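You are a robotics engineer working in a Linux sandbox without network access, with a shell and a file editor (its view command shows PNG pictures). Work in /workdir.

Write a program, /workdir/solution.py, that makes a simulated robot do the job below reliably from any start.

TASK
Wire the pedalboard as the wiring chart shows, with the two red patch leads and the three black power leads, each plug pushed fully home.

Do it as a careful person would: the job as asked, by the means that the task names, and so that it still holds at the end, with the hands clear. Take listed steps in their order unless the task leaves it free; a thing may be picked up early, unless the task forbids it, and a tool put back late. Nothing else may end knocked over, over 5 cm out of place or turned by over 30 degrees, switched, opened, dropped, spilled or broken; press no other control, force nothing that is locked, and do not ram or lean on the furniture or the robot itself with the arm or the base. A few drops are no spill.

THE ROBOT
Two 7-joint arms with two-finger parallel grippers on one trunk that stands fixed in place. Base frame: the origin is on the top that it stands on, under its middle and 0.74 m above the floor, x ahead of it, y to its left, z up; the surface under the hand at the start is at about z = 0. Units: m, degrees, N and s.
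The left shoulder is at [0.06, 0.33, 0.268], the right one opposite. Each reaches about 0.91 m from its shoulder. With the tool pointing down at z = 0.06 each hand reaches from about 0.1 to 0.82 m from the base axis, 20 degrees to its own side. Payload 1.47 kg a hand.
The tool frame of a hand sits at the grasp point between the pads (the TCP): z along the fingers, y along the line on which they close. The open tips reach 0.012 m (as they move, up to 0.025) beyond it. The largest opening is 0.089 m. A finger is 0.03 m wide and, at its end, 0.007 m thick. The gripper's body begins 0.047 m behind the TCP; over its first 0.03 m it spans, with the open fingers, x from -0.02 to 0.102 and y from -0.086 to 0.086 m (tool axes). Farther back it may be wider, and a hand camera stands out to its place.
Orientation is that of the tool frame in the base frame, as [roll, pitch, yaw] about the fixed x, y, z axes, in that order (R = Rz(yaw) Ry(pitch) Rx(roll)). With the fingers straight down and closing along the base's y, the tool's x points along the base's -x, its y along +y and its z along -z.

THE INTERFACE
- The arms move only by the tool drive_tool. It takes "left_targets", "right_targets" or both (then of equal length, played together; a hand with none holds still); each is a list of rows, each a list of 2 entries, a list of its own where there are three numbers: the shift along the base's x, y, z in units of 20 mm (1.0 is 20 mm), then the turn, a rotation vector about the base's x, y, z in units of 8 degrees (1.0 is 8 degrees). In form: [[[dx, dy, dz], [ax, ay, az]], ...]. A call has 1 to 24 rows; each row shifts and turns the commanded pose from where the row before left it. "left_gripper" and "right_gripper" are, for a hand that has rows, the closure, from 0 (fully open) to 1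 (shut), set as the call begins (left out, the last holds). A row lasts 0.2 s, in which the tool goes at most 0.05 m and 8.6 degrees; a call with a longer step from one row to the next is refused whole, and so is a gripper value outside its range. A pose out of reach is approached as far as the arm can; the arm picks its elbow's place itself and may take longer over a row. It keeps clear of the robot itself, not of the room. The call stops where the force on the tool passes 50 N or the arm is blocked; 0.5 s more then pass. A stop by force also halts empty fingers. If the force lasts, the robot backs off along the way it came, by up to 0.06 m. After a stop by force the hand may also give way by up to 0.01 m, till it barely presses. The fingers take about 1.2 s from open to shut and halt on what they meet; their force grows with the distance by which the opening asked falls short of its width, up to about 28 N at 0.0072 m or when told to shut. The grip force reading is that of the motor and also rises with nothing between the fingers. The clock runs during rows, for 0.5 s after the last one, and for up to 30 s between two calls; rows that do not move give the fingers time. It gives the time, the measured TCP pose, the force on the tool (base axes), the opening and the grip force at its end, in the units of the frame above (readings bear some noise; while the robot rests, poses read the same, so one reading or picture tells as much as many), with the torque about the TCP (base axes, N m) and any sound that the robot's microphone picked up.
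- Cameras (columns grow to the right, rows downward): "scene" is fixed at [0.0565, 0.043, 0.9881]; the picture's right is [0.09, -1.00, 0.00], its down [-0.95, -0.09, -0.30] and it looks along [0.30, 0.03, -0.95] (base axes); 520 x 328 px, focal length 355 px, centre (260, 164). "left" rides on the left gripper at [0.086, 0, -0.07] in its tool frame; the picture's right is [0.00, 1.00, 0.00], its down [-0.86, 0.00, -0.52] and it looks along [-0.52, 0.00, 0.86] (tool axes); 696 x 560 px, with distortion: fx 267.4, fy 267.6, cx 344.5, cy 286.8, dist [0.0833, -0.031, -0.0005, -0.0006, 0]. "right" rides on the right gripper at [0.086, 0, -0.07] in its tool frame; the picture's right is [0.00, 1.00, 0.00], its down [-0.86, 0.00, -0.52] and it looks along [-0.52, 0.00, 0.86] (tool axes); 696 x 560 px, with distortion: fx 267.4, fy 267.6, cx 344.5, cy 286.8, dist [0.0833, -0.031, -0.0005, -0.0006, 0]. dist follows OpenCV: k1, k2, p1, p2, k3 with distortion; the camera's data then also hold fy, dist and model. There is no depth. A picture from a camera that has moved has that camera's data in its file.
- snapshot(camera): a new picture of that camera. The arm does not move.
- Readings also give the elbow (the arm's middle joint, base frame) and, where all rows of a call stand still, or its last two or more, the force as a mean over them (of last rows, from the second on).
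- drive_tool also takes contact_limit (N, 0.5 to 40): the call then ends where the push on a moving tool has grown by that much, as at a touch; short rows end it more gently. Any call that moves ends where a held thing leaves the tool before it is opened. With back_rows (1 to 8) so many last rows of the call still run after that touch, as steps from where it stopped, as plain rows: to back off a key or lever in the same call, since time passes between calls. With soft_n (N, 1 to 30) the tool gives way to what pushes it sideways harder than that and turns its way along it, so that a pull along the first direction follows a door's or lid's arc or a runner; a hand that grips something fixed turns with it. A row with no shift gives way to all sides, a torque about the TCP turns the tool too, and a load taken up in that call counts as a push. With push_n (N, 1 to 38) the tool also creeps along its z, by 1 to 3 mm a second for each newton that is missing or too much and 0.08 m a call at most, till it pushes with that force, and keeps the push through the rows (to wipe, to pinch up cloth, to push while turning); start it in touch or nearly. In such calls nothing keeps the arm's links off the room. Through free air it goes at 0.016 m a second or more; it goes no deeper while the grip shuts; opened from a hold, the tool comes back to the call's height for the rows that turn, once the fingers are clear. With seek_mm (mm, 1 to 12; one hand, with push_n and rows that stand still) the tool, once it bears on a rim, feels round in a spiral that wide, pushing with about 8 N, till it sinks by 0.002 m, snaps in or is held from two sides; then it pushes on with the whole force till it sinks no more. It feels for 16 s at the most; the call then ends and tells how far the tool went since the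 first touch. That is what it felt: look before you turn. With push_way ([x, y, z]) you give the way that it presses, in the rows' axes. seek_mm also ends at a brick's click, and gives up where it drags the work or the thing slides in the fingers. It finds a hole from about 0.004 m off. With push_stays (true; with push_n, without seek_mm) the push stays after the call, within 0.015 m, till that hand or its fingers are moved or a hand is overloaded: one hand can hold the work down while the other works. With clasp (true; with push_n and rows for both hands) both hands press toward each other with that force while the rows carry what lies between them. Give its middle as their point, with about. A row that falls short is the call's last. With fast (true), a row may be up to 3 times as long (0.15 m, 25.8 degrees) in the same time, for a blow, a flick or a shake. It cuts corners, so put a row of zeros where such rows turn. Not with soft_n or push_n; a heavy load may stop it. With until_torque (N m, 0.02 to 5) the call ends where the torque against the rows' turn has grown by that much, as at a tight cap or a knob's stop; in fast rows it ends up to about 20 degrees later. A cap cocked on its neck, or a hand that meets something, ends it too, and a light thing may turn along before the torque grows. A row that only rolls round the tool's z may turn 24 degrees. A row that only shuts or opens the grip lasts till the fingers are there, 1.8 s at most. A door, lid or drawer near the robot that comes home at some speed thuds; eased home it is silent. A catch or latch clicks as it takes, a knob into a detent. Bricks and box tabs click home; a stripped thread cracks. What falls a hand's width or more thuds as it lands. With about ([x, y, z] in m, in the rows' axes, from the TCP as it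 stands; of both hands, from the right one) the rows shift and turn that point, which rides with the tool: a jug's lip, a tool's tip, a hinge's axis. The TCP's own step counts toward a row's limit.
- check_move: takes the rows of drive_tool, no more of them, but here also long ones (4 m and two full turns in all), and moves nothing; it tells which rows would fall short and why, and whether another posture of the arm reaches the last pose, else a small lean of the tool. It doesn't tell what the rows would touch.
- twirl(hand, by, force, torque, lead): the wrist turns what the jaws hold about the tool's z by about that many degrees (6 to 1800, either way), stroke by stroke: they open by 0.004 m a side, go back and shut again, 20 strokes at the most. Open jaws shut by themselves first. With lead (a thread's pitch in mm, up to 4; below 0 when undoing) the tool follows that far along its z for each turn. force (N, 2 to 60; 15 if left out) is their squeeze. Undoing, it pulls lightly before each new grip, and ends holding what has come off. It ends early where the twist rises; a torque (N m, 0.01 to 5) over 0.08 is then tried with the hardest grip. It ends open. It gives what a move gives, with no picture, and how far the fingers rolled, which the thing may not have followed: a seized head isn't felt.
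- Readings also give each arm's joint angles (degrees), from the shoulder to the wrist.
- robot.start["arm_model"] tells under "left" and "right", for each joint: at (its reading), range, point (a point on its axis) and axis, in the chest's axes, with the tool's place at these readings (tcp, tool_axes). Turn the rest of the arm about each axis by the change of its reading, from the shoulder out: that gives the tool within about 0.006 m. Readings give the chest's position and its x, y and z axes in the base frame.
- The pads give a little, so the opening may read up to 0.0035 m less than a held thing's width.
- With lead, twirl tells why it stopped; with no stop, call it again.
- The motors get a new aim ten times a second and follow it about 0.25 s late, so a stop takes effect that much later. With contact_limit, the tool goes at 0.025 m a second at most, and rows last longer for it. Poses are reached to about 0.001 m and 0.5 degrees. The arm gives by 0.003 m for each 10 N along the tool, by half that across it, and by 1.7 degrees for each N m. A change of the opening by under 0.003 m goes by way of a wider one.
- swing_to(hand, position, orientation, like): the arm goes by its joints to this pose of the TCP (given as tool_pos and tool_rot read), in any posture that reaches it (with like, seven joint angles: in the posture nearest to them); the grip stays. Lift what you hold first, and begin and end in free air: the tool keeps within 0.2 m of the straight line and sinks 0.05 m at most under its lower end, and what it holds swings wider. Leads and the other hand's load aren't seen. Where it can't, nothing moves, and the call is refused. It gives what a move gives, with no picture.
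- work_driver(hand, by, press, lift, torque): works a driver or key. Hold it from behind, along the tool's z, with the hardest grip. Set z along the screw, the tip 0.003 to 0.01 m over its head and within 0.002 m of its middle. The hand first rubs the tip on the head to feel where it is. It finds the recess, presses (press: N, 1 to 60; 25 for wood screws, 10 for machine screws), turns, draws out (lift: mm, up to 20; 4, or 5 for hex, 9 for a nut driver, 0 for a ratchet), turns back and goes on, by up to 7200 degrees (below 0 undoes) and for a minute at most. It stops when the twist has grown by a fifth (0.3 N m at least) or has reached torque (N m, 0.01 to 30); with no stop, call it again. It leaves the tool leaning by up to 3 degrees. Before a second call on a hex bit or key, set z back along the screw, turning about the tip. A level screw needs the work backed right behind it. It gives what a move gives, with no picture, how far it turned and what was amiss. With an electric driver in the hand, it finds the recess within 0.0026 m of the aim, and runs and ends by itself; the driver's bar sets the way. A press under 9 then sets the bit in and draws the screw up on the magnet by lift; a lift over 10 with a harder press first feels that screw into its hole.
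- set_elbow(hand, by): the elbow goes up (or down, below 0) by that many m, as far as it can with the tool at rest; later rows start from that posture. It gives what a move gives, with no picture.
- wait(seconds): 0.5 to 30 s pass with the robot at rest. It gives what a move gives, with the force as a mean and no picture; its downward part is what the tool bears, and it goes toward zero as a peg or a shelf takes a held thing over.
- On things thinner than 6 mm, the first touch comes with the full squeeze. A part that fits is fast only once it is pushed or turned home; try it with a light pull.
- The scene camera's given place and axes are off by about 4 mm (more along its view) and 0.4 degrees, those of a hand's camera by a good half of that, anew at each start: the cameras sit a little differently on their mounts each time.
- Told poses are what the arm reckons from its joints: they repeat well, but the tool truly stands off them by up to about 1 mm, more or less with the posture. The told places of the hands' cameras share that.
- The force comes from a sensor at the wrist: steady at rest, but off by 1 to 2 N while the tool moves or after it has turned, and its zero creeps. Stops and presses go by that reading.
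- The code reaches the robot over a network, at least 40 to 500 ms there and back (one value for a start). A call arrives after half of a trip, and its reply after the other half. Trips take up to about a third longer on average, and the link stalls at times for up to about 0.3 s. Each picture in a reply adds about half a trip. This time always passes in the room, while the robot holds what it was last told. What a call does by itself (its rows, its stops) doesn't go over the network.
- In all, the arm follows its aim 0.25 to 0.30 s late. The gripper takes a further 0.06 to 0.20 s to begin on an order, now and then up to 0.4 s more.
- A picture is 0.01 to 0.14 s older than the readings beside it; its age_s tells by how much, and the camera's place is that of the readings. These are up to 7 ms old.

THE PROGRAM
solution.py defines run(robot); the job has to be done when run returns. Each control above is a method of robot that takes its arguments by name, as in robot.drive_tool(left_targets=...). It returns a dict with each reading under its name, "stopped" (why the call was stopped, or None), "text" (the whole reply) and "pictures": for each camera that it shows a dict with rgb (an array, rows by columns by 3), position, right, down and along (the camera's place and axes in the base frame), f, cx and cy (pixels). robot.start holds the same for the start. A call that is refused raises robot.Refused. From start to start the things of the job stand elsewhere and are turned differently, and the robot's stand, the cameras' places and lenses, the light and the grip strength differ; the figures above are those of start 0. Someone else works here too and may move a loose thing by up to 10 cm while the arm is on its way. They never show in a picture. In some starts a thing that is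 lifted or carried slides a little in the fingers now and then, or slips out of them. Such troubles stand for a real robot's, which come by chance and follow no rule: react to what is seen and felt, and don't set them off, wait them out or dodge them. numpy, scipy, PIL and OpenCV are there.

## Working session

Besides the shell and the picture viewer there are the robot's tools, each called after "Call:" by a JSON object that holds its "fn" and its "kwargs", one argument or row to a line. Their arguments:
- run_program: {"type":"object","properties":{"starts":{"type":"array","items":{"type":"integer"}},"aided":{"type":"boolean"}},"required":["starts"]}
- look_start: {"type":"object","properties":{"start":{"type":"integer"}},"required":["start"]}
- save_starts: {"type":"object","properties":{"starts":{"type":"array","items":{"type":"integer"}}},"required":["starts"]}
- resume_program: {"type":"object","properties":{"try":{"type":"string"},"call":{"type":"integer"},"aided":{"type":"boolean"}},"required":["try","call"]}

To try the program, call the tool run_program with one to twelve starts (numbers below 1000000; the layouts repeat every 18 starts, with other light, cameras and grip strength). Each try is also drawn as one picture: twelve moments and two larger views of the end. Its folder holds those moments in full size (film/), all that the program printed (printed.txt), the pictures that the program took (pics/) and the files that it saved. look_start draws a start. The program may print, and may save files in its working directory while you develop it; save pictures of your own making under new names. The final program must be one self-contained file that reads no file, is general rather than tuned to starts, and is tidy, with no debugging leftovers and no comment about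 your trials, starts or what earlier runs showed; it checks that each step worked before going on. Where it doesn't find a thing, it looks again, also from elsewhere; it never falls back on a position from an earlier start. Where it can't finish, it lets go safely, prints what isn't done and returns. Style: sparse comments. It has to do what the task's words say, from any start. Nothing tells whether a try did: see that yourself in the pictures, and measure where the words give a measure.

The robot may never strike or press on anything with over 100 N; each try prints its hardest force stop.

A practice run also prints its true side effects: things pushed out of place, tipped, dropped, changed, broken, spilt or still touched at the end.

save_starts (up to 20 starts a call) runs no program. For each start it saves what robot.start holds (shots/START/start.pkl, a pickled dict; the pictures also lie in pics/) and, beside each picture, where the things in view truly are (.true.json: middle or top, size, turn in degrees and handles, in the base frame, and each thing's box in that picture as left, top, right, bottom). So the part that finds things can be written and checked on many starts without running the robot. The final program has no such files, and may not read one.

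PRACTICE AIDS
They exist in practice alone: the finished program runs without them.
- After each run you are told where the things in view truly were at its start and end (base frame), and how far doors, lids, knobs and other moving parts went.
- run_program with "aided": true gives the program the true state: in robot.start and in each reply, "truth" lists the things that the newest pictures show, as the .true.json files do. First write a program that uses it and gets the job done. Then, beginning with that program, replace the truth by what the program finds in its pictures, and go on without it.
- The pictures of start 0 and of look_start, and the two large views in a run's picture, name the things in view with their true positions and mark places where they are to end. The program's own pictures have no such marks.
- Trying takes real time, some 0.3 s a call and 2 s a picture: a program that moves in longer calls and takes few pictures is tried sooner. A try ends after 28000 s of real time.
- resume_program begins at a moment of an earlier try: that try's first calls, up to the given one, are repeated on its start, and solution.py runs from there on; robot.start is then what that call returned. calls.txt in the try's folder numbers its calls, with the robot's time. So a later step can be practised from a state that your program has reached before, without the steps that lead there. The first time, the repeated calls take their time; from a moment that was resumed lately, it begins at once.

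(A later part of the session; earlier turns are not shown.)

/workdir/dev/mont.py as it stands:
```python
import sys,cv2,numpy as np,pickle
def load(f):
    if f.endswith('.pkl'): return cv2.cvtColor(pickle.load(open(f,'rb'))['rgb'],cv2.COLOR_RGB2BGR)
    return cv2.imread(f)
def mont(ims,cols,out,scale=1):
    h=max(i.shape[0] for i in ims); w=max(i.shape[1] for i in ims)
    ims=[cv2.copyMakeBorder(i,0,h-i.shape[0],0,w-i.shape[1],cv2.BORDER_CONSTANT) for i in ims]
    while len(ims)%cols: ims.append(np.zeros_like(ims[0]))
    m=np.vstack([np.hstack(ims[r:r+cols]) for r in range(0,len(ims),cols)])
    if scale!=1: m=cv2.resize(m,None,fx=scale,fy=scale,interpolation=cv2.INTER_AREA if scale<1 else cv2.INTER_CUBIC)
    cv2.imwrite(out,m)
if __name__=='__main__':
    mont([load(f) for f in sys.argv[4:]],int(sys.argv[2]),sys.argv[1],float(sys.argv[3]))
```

View /workdir/v/a.png

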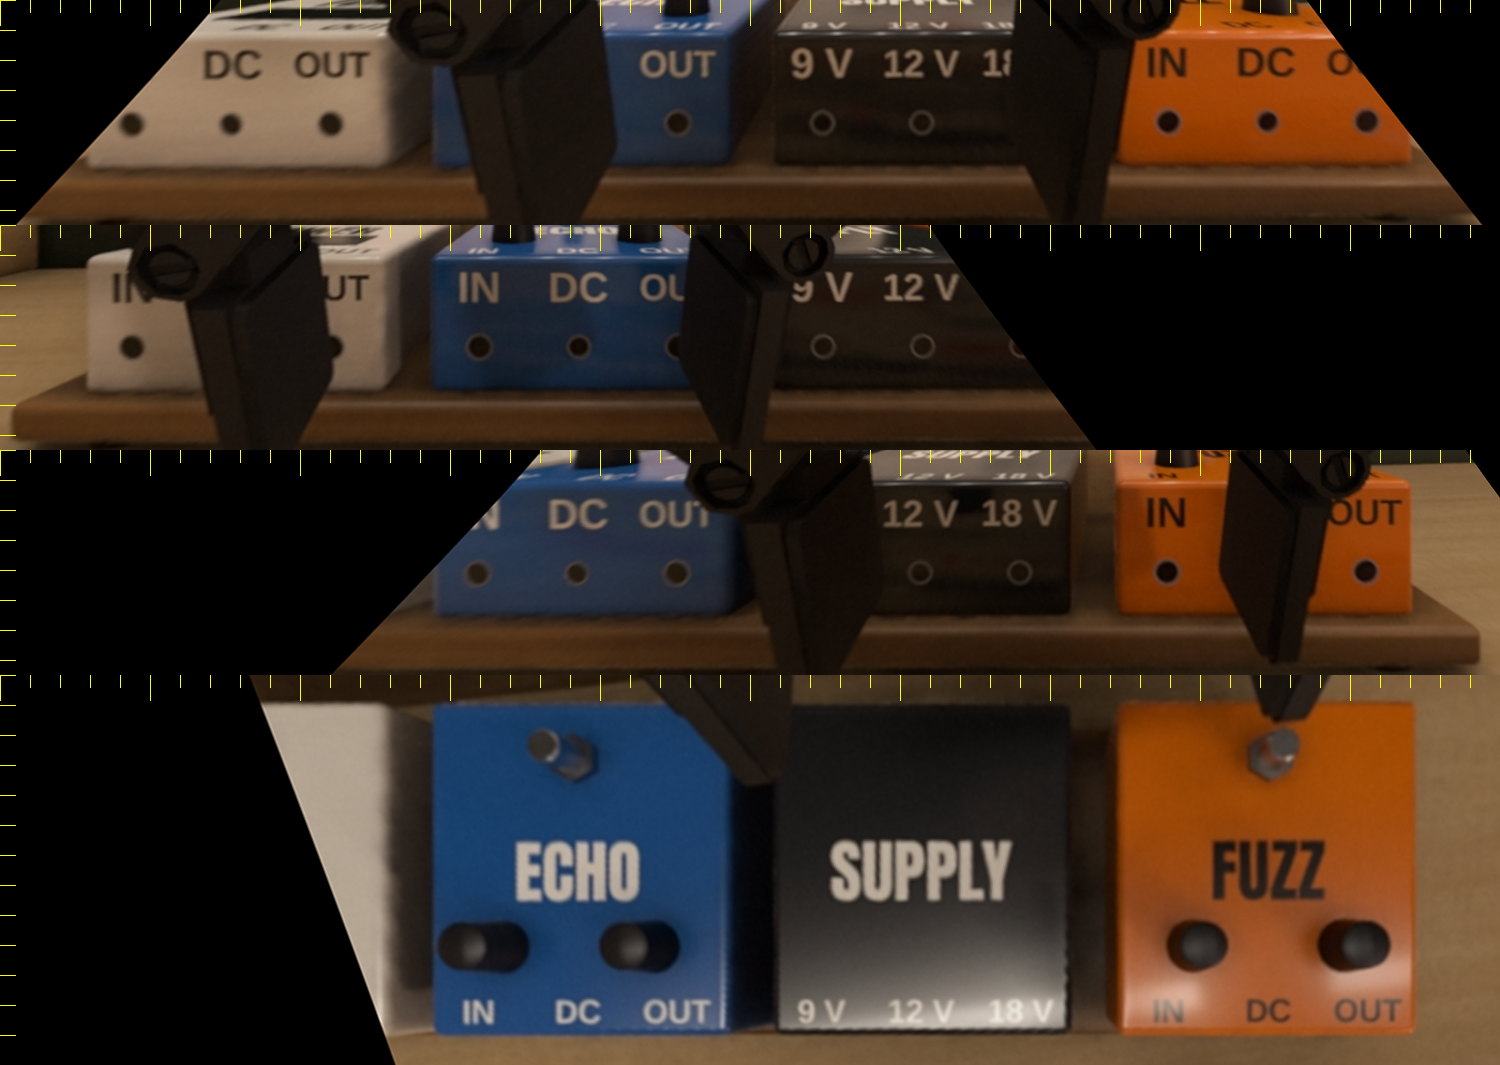

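```bash
cd /workdir; mkdir -p src; cat > src/00_head.py <<'E'
"""Wires the pedalboard as its chart shows: reads the chart, traces the leads, plugs them in."""
import itertools
from dataclasses import dataclass, field

import cv2
import numpy as np
from scipy import ndimage
from scipy.optimize import minimize
from scipy.spatial.transform import Rotation

UP = np.array([0.0, 0.0, 1.0])
HANDS = ("left", "right")

BOXES = ("TUNER", "ECHO", "SUPPLY", "FUZZ")
BOX_PITCH, BOX_WIDTH, BOX_DEPTH = 0.114, 0.098, 0.110
BOX_FOOT, BOX_TOP, KNOB_TOP = 0.020, 0.064, 0.078
JACK_PITCH, JACK_Z = 0.033, 0.034
JACK_ALONG = np.array([(1.5 - b) * BOX_PITCH + (1 - j) * JACK_PITCH for b in range(4) for j in range(3)])
JACK_NAMES = [f"{box} {port}" for box in BOXES
              for port in (("9 V", "12 V", "18 V") if box == "SUPPLY" else ("IN", "DC", "OUT"))]
PLATE_FRONT, PLATE_BACK, PLATE_HALF = -0.009, 0.119, 0.240


@dataclass(frozen=True)
class Kind:
    name: str
    radius: float
    body: float
    pin: float
    cable: float
    cable_radius: float
    relief: float = 0.010


PATCH = Kind("red", 0.007, 0.030, 0.028, 0.42, 0.0023)
POWER = Kind("black", 0.0055, 0.028, 0.010, 0.33, 0.0018)
KINDS = (PATCH, POWER)


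def heading(yaw):
    return np.array([np.cos(yaw), np.sin(yaw), 0.0])


def beside(yaw):
    return np.array([-np.sin(yaw), np.cos(yaw), 0.0])


def wrap(angle):
    return (angle + np.pi) % (2 * np.pi) - np.pi


def ramp(x, zero, one):
    return np.clip((x - zero) / (one - zero), 0, 1).astype(np.float32)


def sample(image, uv, outside=0.0):
    """Bilinear lookup at pixel places of any shape (..., 2)."""
    flat = np.asarray(uv, np.float32).reshape(-1, 2)
    padded = np.zeros((-(-len(flat) // 1024) * 1024, 2), np.float32)
    padded[:len(flat)] = flat
    values = cv2.remap(image, padded.reshape(-1, 1024, 2), None, cv2.INTER_LINEAR, borderValue=(outside,) * 4)
    return values.reshape(len(padded), -1)[:len(flat)].reshape(np.shape(uv)[:-1] + image.shape[2:])


E
cat > src/10_view.py <<'E'
class View:
    """A hand camera's picture, its colours taken relative to the table's."""

    def __init__(self, picture, gap, shift=np.zeros(3)):
        self.rgb = np.asarray(picture["rgb"], np.float32)
        self.axes = np.array([picture["right"], picture["down"], picture["along"]], float)
        self.place = np.array(picture["position"], float) + shift @ self.axes
        self.focal = np.array([picture["f"], picture.get("fy", picture["f"])], float)
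        self.centre = np.array([picture["cx"], picture["cy"]], float)
        self.dist = np.array(picture.get("dist", np.zeros(5)), float)
        self.free = self._clear_of_hand(gap)
        red, green, blue = np.moveaxis(self.rgb + 1, -1, 0)
        wood = (self.free > 0) & (red > 45) & (abs(green / red - 0.78) < 0.13) & (abs(blue / red - 0.54) < 0.14)
        self.wood = np.median(self.rgb[wood], axis=0) if wood.sum() > 500 else np.array([165.0, 128.0, 87.0])
        self.tone = ((self.rgb + 1) / self.wood).astype(np.float32)

    def _clear_of_hand(self, gap):
        free = np.ones(self.rgb.shape[:2], np.float32)
        free[482:] = 0
        half = gap / 2
        tip = finger_reach(gap)
        for side in (-1, 1):
            outline = [(x, side * (half + y), z) for x in (-0.019, 0.019)
                       for y, z in ((-0.003, tip + 0.003), (0.011, tip + 0.003), (-0.003, tip - 0.04), (0.02, tip - 0.035))]
            link = [(x, side * (half + y), tip + z) for x in (-0.021, 0.021)
                    for y, z in ((0.0, -0.03), (0.018, -0.028), (0.04, -0.06), (0.0, -0.06), (0.045, -0.075))]
            for part in (outline, link):
                uv = self._pixels((np.array(part) - CAMERA_AT) @ CAMERA_AXES.T)
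                cv2.fillConvexPoly(free, cv2.convexHull(np.clip(uv, -2000, 2000).astype(np.int32)), 0)
        return free

    def _pixels(self, local):
        depth = np.maximum(local[..., 2], 1e-4)
        x, y = local[..., 0] / depth, local[..., 1] / depth
        r2 = np.minimum(x * x + y * y, 3.2)
        k1, k2, p1, p2, k3 = self.dist
        gain = 1 + r2 * (k1 + r2 * (k2 + r2 * k3))
        return np.stack([x * gain + 2 * p1 * x * y + p2 * (r2 + 2 * x * x),
                         y * gain + p1 * (r2 + 2 * y * y) + 2 * p2 * x * y], -1) * self.focal + self.centre

    def project(self, points):
        return np.clip(self._pixels((np.asarray(points) - self.place) @ self.axes.T), -1e4, 1e4).astype(np.float32)

    def at(self, image, points, outside=0.0):
        return sample(image, self.project(points), outside)

    def sees(self, points):
        return self.at(self.free, points) > 0.99

    def paints(self):
        """How much each pixel looks like each box's paint."""
        red, green, blue = np.moveaxis(self.tone, -1, 0)
        white = ramp(blue / red, 1.15, 1.4) * ramp(blue / red, 2.6, 2.0) * ramp(green, 0.7, 1.0)
        blues = ramp(blue / red, 2.3, 4.0) * ramp(blue, 0.4, 0.7)
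        black = ramp(green, 0.6, 0.35) * ramp(blue / red, 0.9, 1.25) * ramp(blue / red, 3.2, 2.2)
        orange = ramp(blue / red, 0.7, 0.25) * ramp(green / red, 0.40, 0.50) * ramp(green / red, 0.88, 0.76)
        return [paint * self.free for paint in (white, blues, black, orange)]


def finger_reach(gap):
    """How far the fingertips stand beyond the TCP at this opening."""
    return np.interp(gap, [0.0, 0.015, 0.027, 0.036, 0.045, 0.062, 0.089], [0.0246, 0.0255, 0.0254, 0.0247, 0.024, 0.021, 0.0128])


E
sed -i 's/^PLATE_FRONT, .*/&\n\nCAMERA_AT = np.array([0.086, 0.0, -0.07])\nCAMERA_AXES = np.array([[0.0, 1.0, 0.0], [-0.856, 0.0, -0.517], [-0.517, 0.0, 0.856]])/' src/00_head.py
cat > src/20_board.py <<'E'
@dataclass
class Board:
    """origin lies under the middle of the row of jacks; yaw is the way in which plugs go in."""
    origin: np.ndarray
    yaw: float

    def world(self, local):
        return self.origin + np.asarray(local, float) @ self.axes()

    def local(self, points):
        return (np.asarray(points) - self.origin) @ self.axes().T

    def axes(self):
        return np.array([heading(self.yaw), beside(self.yaw), UP])

    def jack(self, number):
        return self.world([0, JACK_ALONG[number], JACK_Z])

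    def moved(self, ahead, along, turn):
        return Board(self.world([ahead, along, 0]), self.yaw + turn)

    def apart(self, other):
        return max(np.linalg.norm(self.jack(j) - other.jack(j)) for j in (0, 11))


def box_middle(box):
    return (1.5 - box) * BOX_PITCH


def rough_board(views):
    """The best place for the four painted tops, over the whole table."""
    step = 0.004
    axis = np.arange(-0.5, 0.5, step)
    plane = np.stack([*np.meshgrid(axis + 0.45, axis, indexing="ij"), np.full((len(axis),) * 2, BOX_TOP)], -1)
    paints = [view.paints() for view in views]
    seen = sum(view.sees(plane).astype(np.float32) for view in views)
    maps = [sum(view.at(paint[box], plane) for view, paint in zip(views, paints)) / np.maximum(seen, 1) for box in range(4)]
    middle = (len(axis) - 1) / 2
    best = (-np.inf, None)
    for yaw in np.radians(np.arange(-80, 81, 2.5)):
        turn = cv2.getRotationMatrix2D((middle, middle), -np.degrees(yaw), 1)
        score = 0
        for box, weight in enumerate((0.7, 1.2, 0.7, 1.2)):
            turned = cv2.warpAffine(maps[box].astype(np.float32), turn, (len(axis),) * 2)
            inside = cv2.blur(turned, (25, 27))
            around = cv2.blur(turned, (35, 27)) * 35 / 10 - inside * 25 / 10
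            around += np.roll(cv2.blur(turned, (25, 7)), -17, axis=0)
            score = score + weight * np.roll(inside - 0.4 * around, -round(box_middle(box) / step), axis=1)
        row, column = np.unravel_index(np.argmax(score), score.shape)
        if score[row, column] > best[0]:
            centre = np.array([0.45 - step / 2, -step / 2, 0])
            centre = centre + ((row - middle) * heading(yaw) + (column - middle) * beside(yaw)) * step
            best = (score[row, column], Board(centre - heading(yaw) * BOX_DEPTH / 2, yaw))
    return best[1]


def box_edges(box):
    """Points on a box's edges and the ways out of it there, in the board's axes."""
    spread = np.linspace(0.08, 0.92, 14)[:, None]
    left, right = box_middle(box) + BOX_WIDTH / 2, box_middle(box) - BOX_WIDTH / 2
    edges = [((BOX_DEPTH, left, BOX_TOP), (BOX_DEPTH, right, BOX_TOP), (1, 0, 0)),
             ((0, left, BOX_TOP), (0, right, BOX_TOP), (-1, 0, 0)),
             ((0, left, BOX_FOOT), (0, right, BOX_FOOT), (-0.7, 0, -0.7))]
    for side, way in ((left, 1), (right, -1)):
        edges.append(((0, side, BOX_TOP), (BOX_DEPTH, side, BOX_TOP), (0, way, 0)))
    points = np.concatenate([np.array(a) * (1 - spread) + np.array(b) * spread for a, b, _ in edges])
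    return points, np.repeat([way for _, _, way in edges], len(spread), axis=0)


def fit_board(views, board):
    """Fits the boxes' outlines. Returns the board and how well its paint matches, from 0 to 1."""
    paints = [view.paints() for view in views]
    edges = [box_edges(box) for box in range(4)]

    def misfit(change, start, reach):
        trial = start.moved(change[0], change[1], change[2] / 0.2)
        total = 0.0
        for box, (points, out) in enumerate(edges):
            offsets = np.array([0.3, 0.65, 1.0])[:, None, None] * reach * out
            probes = trial.world(np.stack([points - offsets, points + offsets]))
            for view, paint in zip(views, paints):
                uv = view.project(probes)
                inner, outer = sample(paint[box], uv)
                total += ((inner - outer) * (sample(view.free, uv).min(axis=(0, 1)) > 0.99)).sum()
        return -total

    for reach in (0.012, 0.004):
        simplex = np.vstack([np.zeros(3), np.eye(3) * reach * 0.7])
        found = minimize(misfit, np.zeros(3), args=(board, reach), method="Nelder-Mead",
                         options=dict(initial_simplex=simplex, xatol=2e-4, fatol=1.0, maxfev=120)).x
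        board = board.moved(found[0], found[1], found[2] / 0.2)
    spots = np.array([(x, y, BOX_TOP) for x in np.linspace(0.01, 0.1, 8) for y in np.linspace(-0.04, 0.04, 8)])
    matches = []
    for box in range(4):
        points = board.world(spots + [0, box_middle(box), 0])
        seen = sum(view.sees(points).sum() for view in views)
        if seen > 15:
            matches.append(sum(view.at(paint[box], points).sum() for view, paint in zip(views, paints)) / seen)
    return board, float(np.mean(matches)) if len(matches) > 1 else 0.0


E
cat > dev/lib.py <<'E'
import glob,json,pickle,sys,time,os
import numpy as np, cv2
sys.path.insert(0,'/workdir/dev')
from mont import mont
for f in sorted(glob.glob('/workdir/src/*.py')): exec(compile(open(f).read(),f,'exec'),globals())
def L(f): return pickle.load(open(f,'rb'))
def bgr(a): return np.ascontiguousarray(np.clip(a,0,255).astype(np.uint8)[...,::-1])
def poly(im,uv,c,closed=False,w=1): cv2.polylines(im,[np.round(np.asarray(uv)*16).astype(np.int32).reshape(-1,1,2)],closed,c,w,cv2.LINE_AA,4)
def draw_board(im,v,B):
    for b in range(4):
        m=box_middle(b); poly(im,v.project(B.world([(0,m-.049,.064),(0,m+.049,.064),(.11,m+.049,.064),(.11,m-.049,.064)])),(0,255,0),True)
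E
cat > /tmp/a.py <<'E'
exec(open('/workdir/dev/lib.py').read())
ims=[]
for i in range(18):
    d=L(f'shots/{i}/start.pkl')
    T=json.load(open(f'shots/{i}/pics/000_right.true.json'))['things']
    t0=time.time()
    vs=[View(d['pictures'][h],0.0888) for h in HANDS]
    B0=rough_board(vs); B,q=fit_board(vs,B0)
    c=B.world([0.055,0,0])
    print(i,np.round(B0.world([.055,0,0])[:2],3),round(np.degrees(B0.yaw),1),np.round(c[:2],4),round(np.degrees(B.yaw),1),round(q,2),[(t['centre'],t['yaw']+90) for t in T if t['name']=='pedalboard'],round(time.time()-t0,2))
    if i in(12,14,10):
        for v in vs:
            im=bgr(v.rgb*(0.5+0.5*v.free[...,None])); draw_board(im,v,B); ims.append(im)
mont(ims,3,'v/a.png',0.7)
E
python3 /tmp/a.py
```

```text
0 [0.489 0.015] -7.5 [0.4839 0.0136] -6.4 0.78 [([0.487, 0.014, 0.039], -6.0)] 0.67
1 [0.491 0.036] 5.0 [0.4879 0.0377] 6.0 0.8 [([0.488, 0.039, 0.04], 5.0)] 0.56
2 [ 0.506 -0.004] 0.0 [ 0.4994 -0.0042] 1.2 0.81 [([0.504, -0.003, 0.039], 1.0)] 0.66
3 [0.496 0.028] 5.0 [0.491  0.0293] 3.6 0.76 [] 0.6
4 [ 0.483 -0.017] 5.0 [ 0.4799 -0.0171] 5.4 0.76 [([0.482, -0.016, 0.039], 5.0)] 0.57
5 [ 0.502 -0.006] -2.5 [ 0.4963 -0.0084] -3.0 0.77 [] 0.55
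6 [ 0.502 -0.012] 0.0 [ 0.497  -0.0143] 1.1 0.79 [] 0.6
7 [0.484 0.069] -5.0 [0.4803 0.0716] -4.1 0.77 [] 0.6
8 [0.483 0.053] -5.0 [0.4781 0.0548] -5.1 0.79 [] 0.59
9 [0.482 0.052] 0.0 [0.4798 0.0533] -1.3 0.77 [] 0.6
10 [0.498 0.048] 0.0 [0.4962 0.0454] 0.5 0.77 [] 0.6
11 [0.5  0.05] 2.5 [0.4968 0.0502] 2.3 0.75 [([0.5, 0.053, 0.039], 2.0)] 0.64
12 [ 0.684 -0.311] -60.0 [ 0.6841 -0.3031] -63.0 0.54 [] 0.65
13 [ 0.483 -0.017] 5.0 [ 0.4811 -0.0172] 3.9 0.76 [] 0.63
14 [ 0.502 -0.012] 0.0 [ 0.4972 -0.012 ] 0.3 0.8 [([0.498, -0.014, 0.039], 1.0)] 0.63
15 [0.482 0.016] 0.0 [0.4796 0.0151] -0.7 0.75 [([0.485, 0.013, 0.039], -1.0)] 0.58
16 [0.478 0.001] 2.5 [0.4747 0.0023] 1.9 0.76 [] 0.57
17 [ 0.486 -0.012] 0.0 [ 0.4854 -0.0138] 0.9 0.77 [([0.488, -0.014, 0.039], 1.0)] 0.58
```

View /workdir/v/a.png

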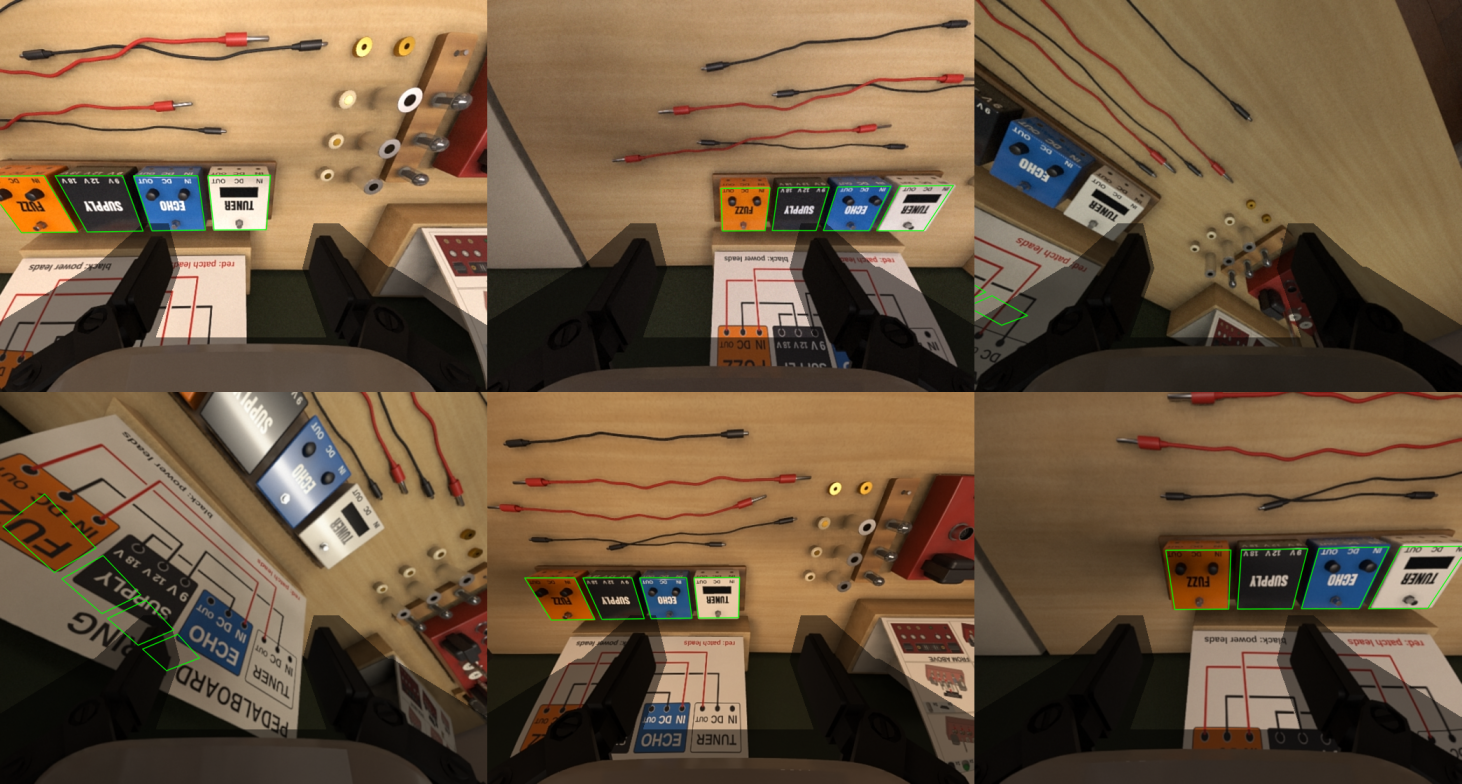

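```bash
cd /workdir; cat > src/50_arms.py <<'E'
@dataclass
class Pose:
    """A TCP pose. With no pitch or roll the fingers point down and the camera looks towards yaw."""
    place: np.ndarray
    yaw: float
    pitch: float = 0.0
    roll: float = 0.0

    def rotation(self):
        return Rotation.from_euler("ZYX", [self.yaw, -self.pitch, self.roll]) * Rotation.from_euler("y", np.pi)

    def numbers(self):
        return np.r_[self.place, self.yaw, self.pitch, self.roll]

    def shifted(self, shift):
        return Pose(self.place + shift, self.yaw, self.pitch, self.roll)

    def point(self, in_tool):
        return self.place + self.rotation().apply(in_tool)

    @staticmethod
    def of(numbers):
        return Pose(np.array(numbers[:3]), *numbers[3:])

    @staticmethod
    def putting(in_tool, place, yaw, pitch=0.0, roll=0.0):
        """The pose that brings a point of the tool to a place."""
        pose = Pose(np.zeros(3), yaw, pitch, roll)
        return pose.shifted(place - pose.point(in_tool))


class Arms:
    """Moves the hands through waypoints and keeps track of what they were told."""
    FULL_GAP = 0.0888

    def __init__(self, robot):
        self.robot = robot
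        self.reading = robot.start
        self.sounds = ""
        self.aim = {hand: self._measured(hand, 0.0) for hand in HANDS}
        self.camera_shift = {hand: np.zeros(3) for hand in HANDS}

    def _measured(self, hand, near):
        turned = Rotation.from_euler("xyz", self.reading[f"{hand}_tool_rot"], degrees=True)
        yaw, pitch, roll = (turned * Rotation.from_euler("y", -np.pi)).as_euler("ZYX")
        return Pose(np.array(self.reading[f"{hand}_tool_pos"], float), near + wrap(yaw - near), -pitch, roll)

    def pose(self, hand):
        return self._measured(hand, self.aim[hand].yaw)

    def force(self, hand):
        return np.array(self.reading[f"{hand}_wrist_force"], float)

    def gap(self, hand):
        return self.reading[f"{hand}_finger_gap"]

    def _course(self, hand, waypoints, step):
        course = [self.aim[hand]]
        for goal in waypoints:
            start = course[-1]
            change = goal.numbers() - start.numbers()
            count = max(1, int(np.ceil(max(np.linalg.norm(change[:3]) / step, np.linalg.norm(change[3:]) / 0.13))))
            course += [Pose.of(start.numbers() + change * (k + 1) / count) for k in range(count)]
        return course

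    @staticmethod
    def _rows(course):
        return [[((b.place - a.place) / 0.02).tolist(),
                 ((b.rotation() * a.rotation().inv()).as_rotvec(degrees=True) / 8).tolist()]
                for a, b in zip(course, course[1:])]

    def go(self, paths, gaps=None, step=0.04, rest=0, loaded=False, **options):
        """Plays waypoints for one or both hands. Returns False if the call was stopped."""
        courses = {hand: self._course(hand, path, step) for hand, path in paths.items()}
        length = max(map(len, courses.values())) + rest
        courses = {hand: course + course[-1:] * (length - len(course)) for hand, course in courses.items()}
        grips = {f"{hand}_gripper": float(np.clip(1 - gap / self.FULL_GAP, 0, 1)) for hand, gap in (gaps or {}).items()}
        for first in range(0, length - 1, 24):
            parts = {hand: course[first:first + 25] for hand, course in courses.items()}
            rows = {f"{hand}_targets": self._rows(part) for hand, part in parts.items()}
            self.reading = self.robot.drive_tool(**rows, **grips, **options)
            self.sounds += " ".join(line for line in self.reading["text"].splitlines() if line.startswith("heard"))
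            for hand, part in parts.items():
                self.aim[hand] = part[-1]
                measured = self.pose(hand)
                if self.reading["stopped"] or "soft_n" in options or "push_n" in options:
                    self.aim[hand] = measured
                elif not loaded:
                    error = measured.numbers() - part[-1].numbers()
                    self.aim[hand] = Pose.of(part[-1].numbers() + error * (0.3 if abs(error[:3]).max() < 0.002 else 1))
            if self.reading["stopped"]:
                return False
        return True

    def move(self, hand, *waypoints, gap=None, **options):
        return self.go({hand: waypoints}, None if gap is None else {hand: gap}, **options)

    def grip(self, hand, gap):
        return self.move(hand, self.aim[hand], gap=gap, loaded=True)

    def look(self, hand):
        picture = self.robot.snapshot(camera=hand)["pictures"][hand]
        return View(picture, self.gap(hand), self.camera_shift[hand])


E
cat > dev/wrap.py <<'E'


# ---- development logging ----
import pickle as _pk, time as _tm
class _Log:
    def __init__(s,robot):
        s._r=robot; s.start=robot.start; s.Refused=robot.Refused; s.n=0; s.last=robot.start; s.tag=''; s.truth=robot.start.get('truth')
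    def snapshot(s,camera):
        r=s._r.snapshot(camera=camera); s.n+=1
        p=dict(r['pictures'][camera]); p['png']=cv2.imencode('.png',p.pop('rgb'))[1]
        p['state']={k:v for k,v in s.last.items() if k not in('pictures','text','arm_model','truth')}
        p['truth']=s.truth=r.get('truth'); p['hand']=camera
        import sys; f=sys._getframe(2); p['where']=f.f_code.co_name
        _pk.dump(p,open('p%03d_%s.pkl'%(s.n,p['where']),'wb'))
        print('   [%d] snapshot %s %s'%(s.n,camera,p['where']))
        return r
    def check_move(s,**k):
        r=s._r.check_move(**k); s.n+=1; print('   [%d] check'%s.n,repr(r.get('text'))[:400]); return r
    def __getattr__(s,name):
        def call(**k):
            r=getattr(s._r,name)(**k); s.n+=1; s.last=r
            hs=[h for h in('left','right') if h+'_targets' in k or k.get('hand')==h]
            ex=[l for l in r['text'].split('\n') if not l.startswith(('left_','right_','chest','time','left joints','right joints'))]
            import sys; f=sys._getframe(1)
            while f.f_code.co_name in('go','move','grip'): f=f.f_back
            print('   [%d] %.0fs %s'%(s.n,r['time_s'],f.f_code.co_name),*['%s %s %s F%s g%.1f'%(h[0],r[h+'_tool_pos'],r[h+'_tool_rot'],r[h+'_wrist_force'],r[h+'_finger_gap']*1000) for h in hs],' | '.join(ex)[:300])
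            return r
        return call
_run=run
def run(robot):
    t=_tm.time(); c=_tm.process_time()
    try: _run(_Log(robot))
    finally: print('real',round(_tm.time()-t),'cpu',round(_tm.process_time()-c))
E
cat >> dev/lib.py <<'E'
def LP(f):
    p=L(f)
    if 'png' in p: p['rgb']=cv2.imdecode(p['png'],1)
    return p
def LV(f,shift=np.zeros(3)):
    p=LP(f); v=View(p,p['state'][p['hand']+'_finger_gap'],shift); v.p=p; return v
E
cat > dev/exp.py <<'E'
def run(robot):
    A=Arms(robot); D=np.radians
    park={'left':Pose(np.array([.25,.38,.36]),0.),'right':Pose(np.array([.25,-.38,.36]),0.)}
    up=lambda h:A.aim[h].shifted(UP*max(0,0.35-A.aim[h].place[2]))
    A.go({'left':[up('left'),park['left']],'right':[up('right'),Pose.putting(CAMERA_AT,np.array([.30,0,.46]),0.,D(-8))]},{'left':0.02,'right':0.02})
    v=A.look('right')
    B,q=fit_board([v],rough_board([v])); print(B,q)
    A.move('right',Pose.putting(CAMERA_AT,B.world([-0.03,0,0.335]),B.yaw,D(48))); A.look('right')
    A.move('right',Pose.putting(CAMERA_AT,B.world([-0.055,0,0.34]),B.yaw,D(-25))); v=A.look('right')
    B,q=fit_board([v],B); print(B,q)
    A.move('right',Pose.putting(CAMERA_AT,B.world([-0.17,0,0.20]),B.yaw,D(15))); A.look('right')
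    A.move('right',Pose(B.world([-0.03,JACK_ALONG[7],0.10]),B.yaw),gap=0.011); A.look('right')
    A.look('left')
E
cat src/*.py dev/exp.py dev/wrap.py > solution.py
```

```text
(no output)
```

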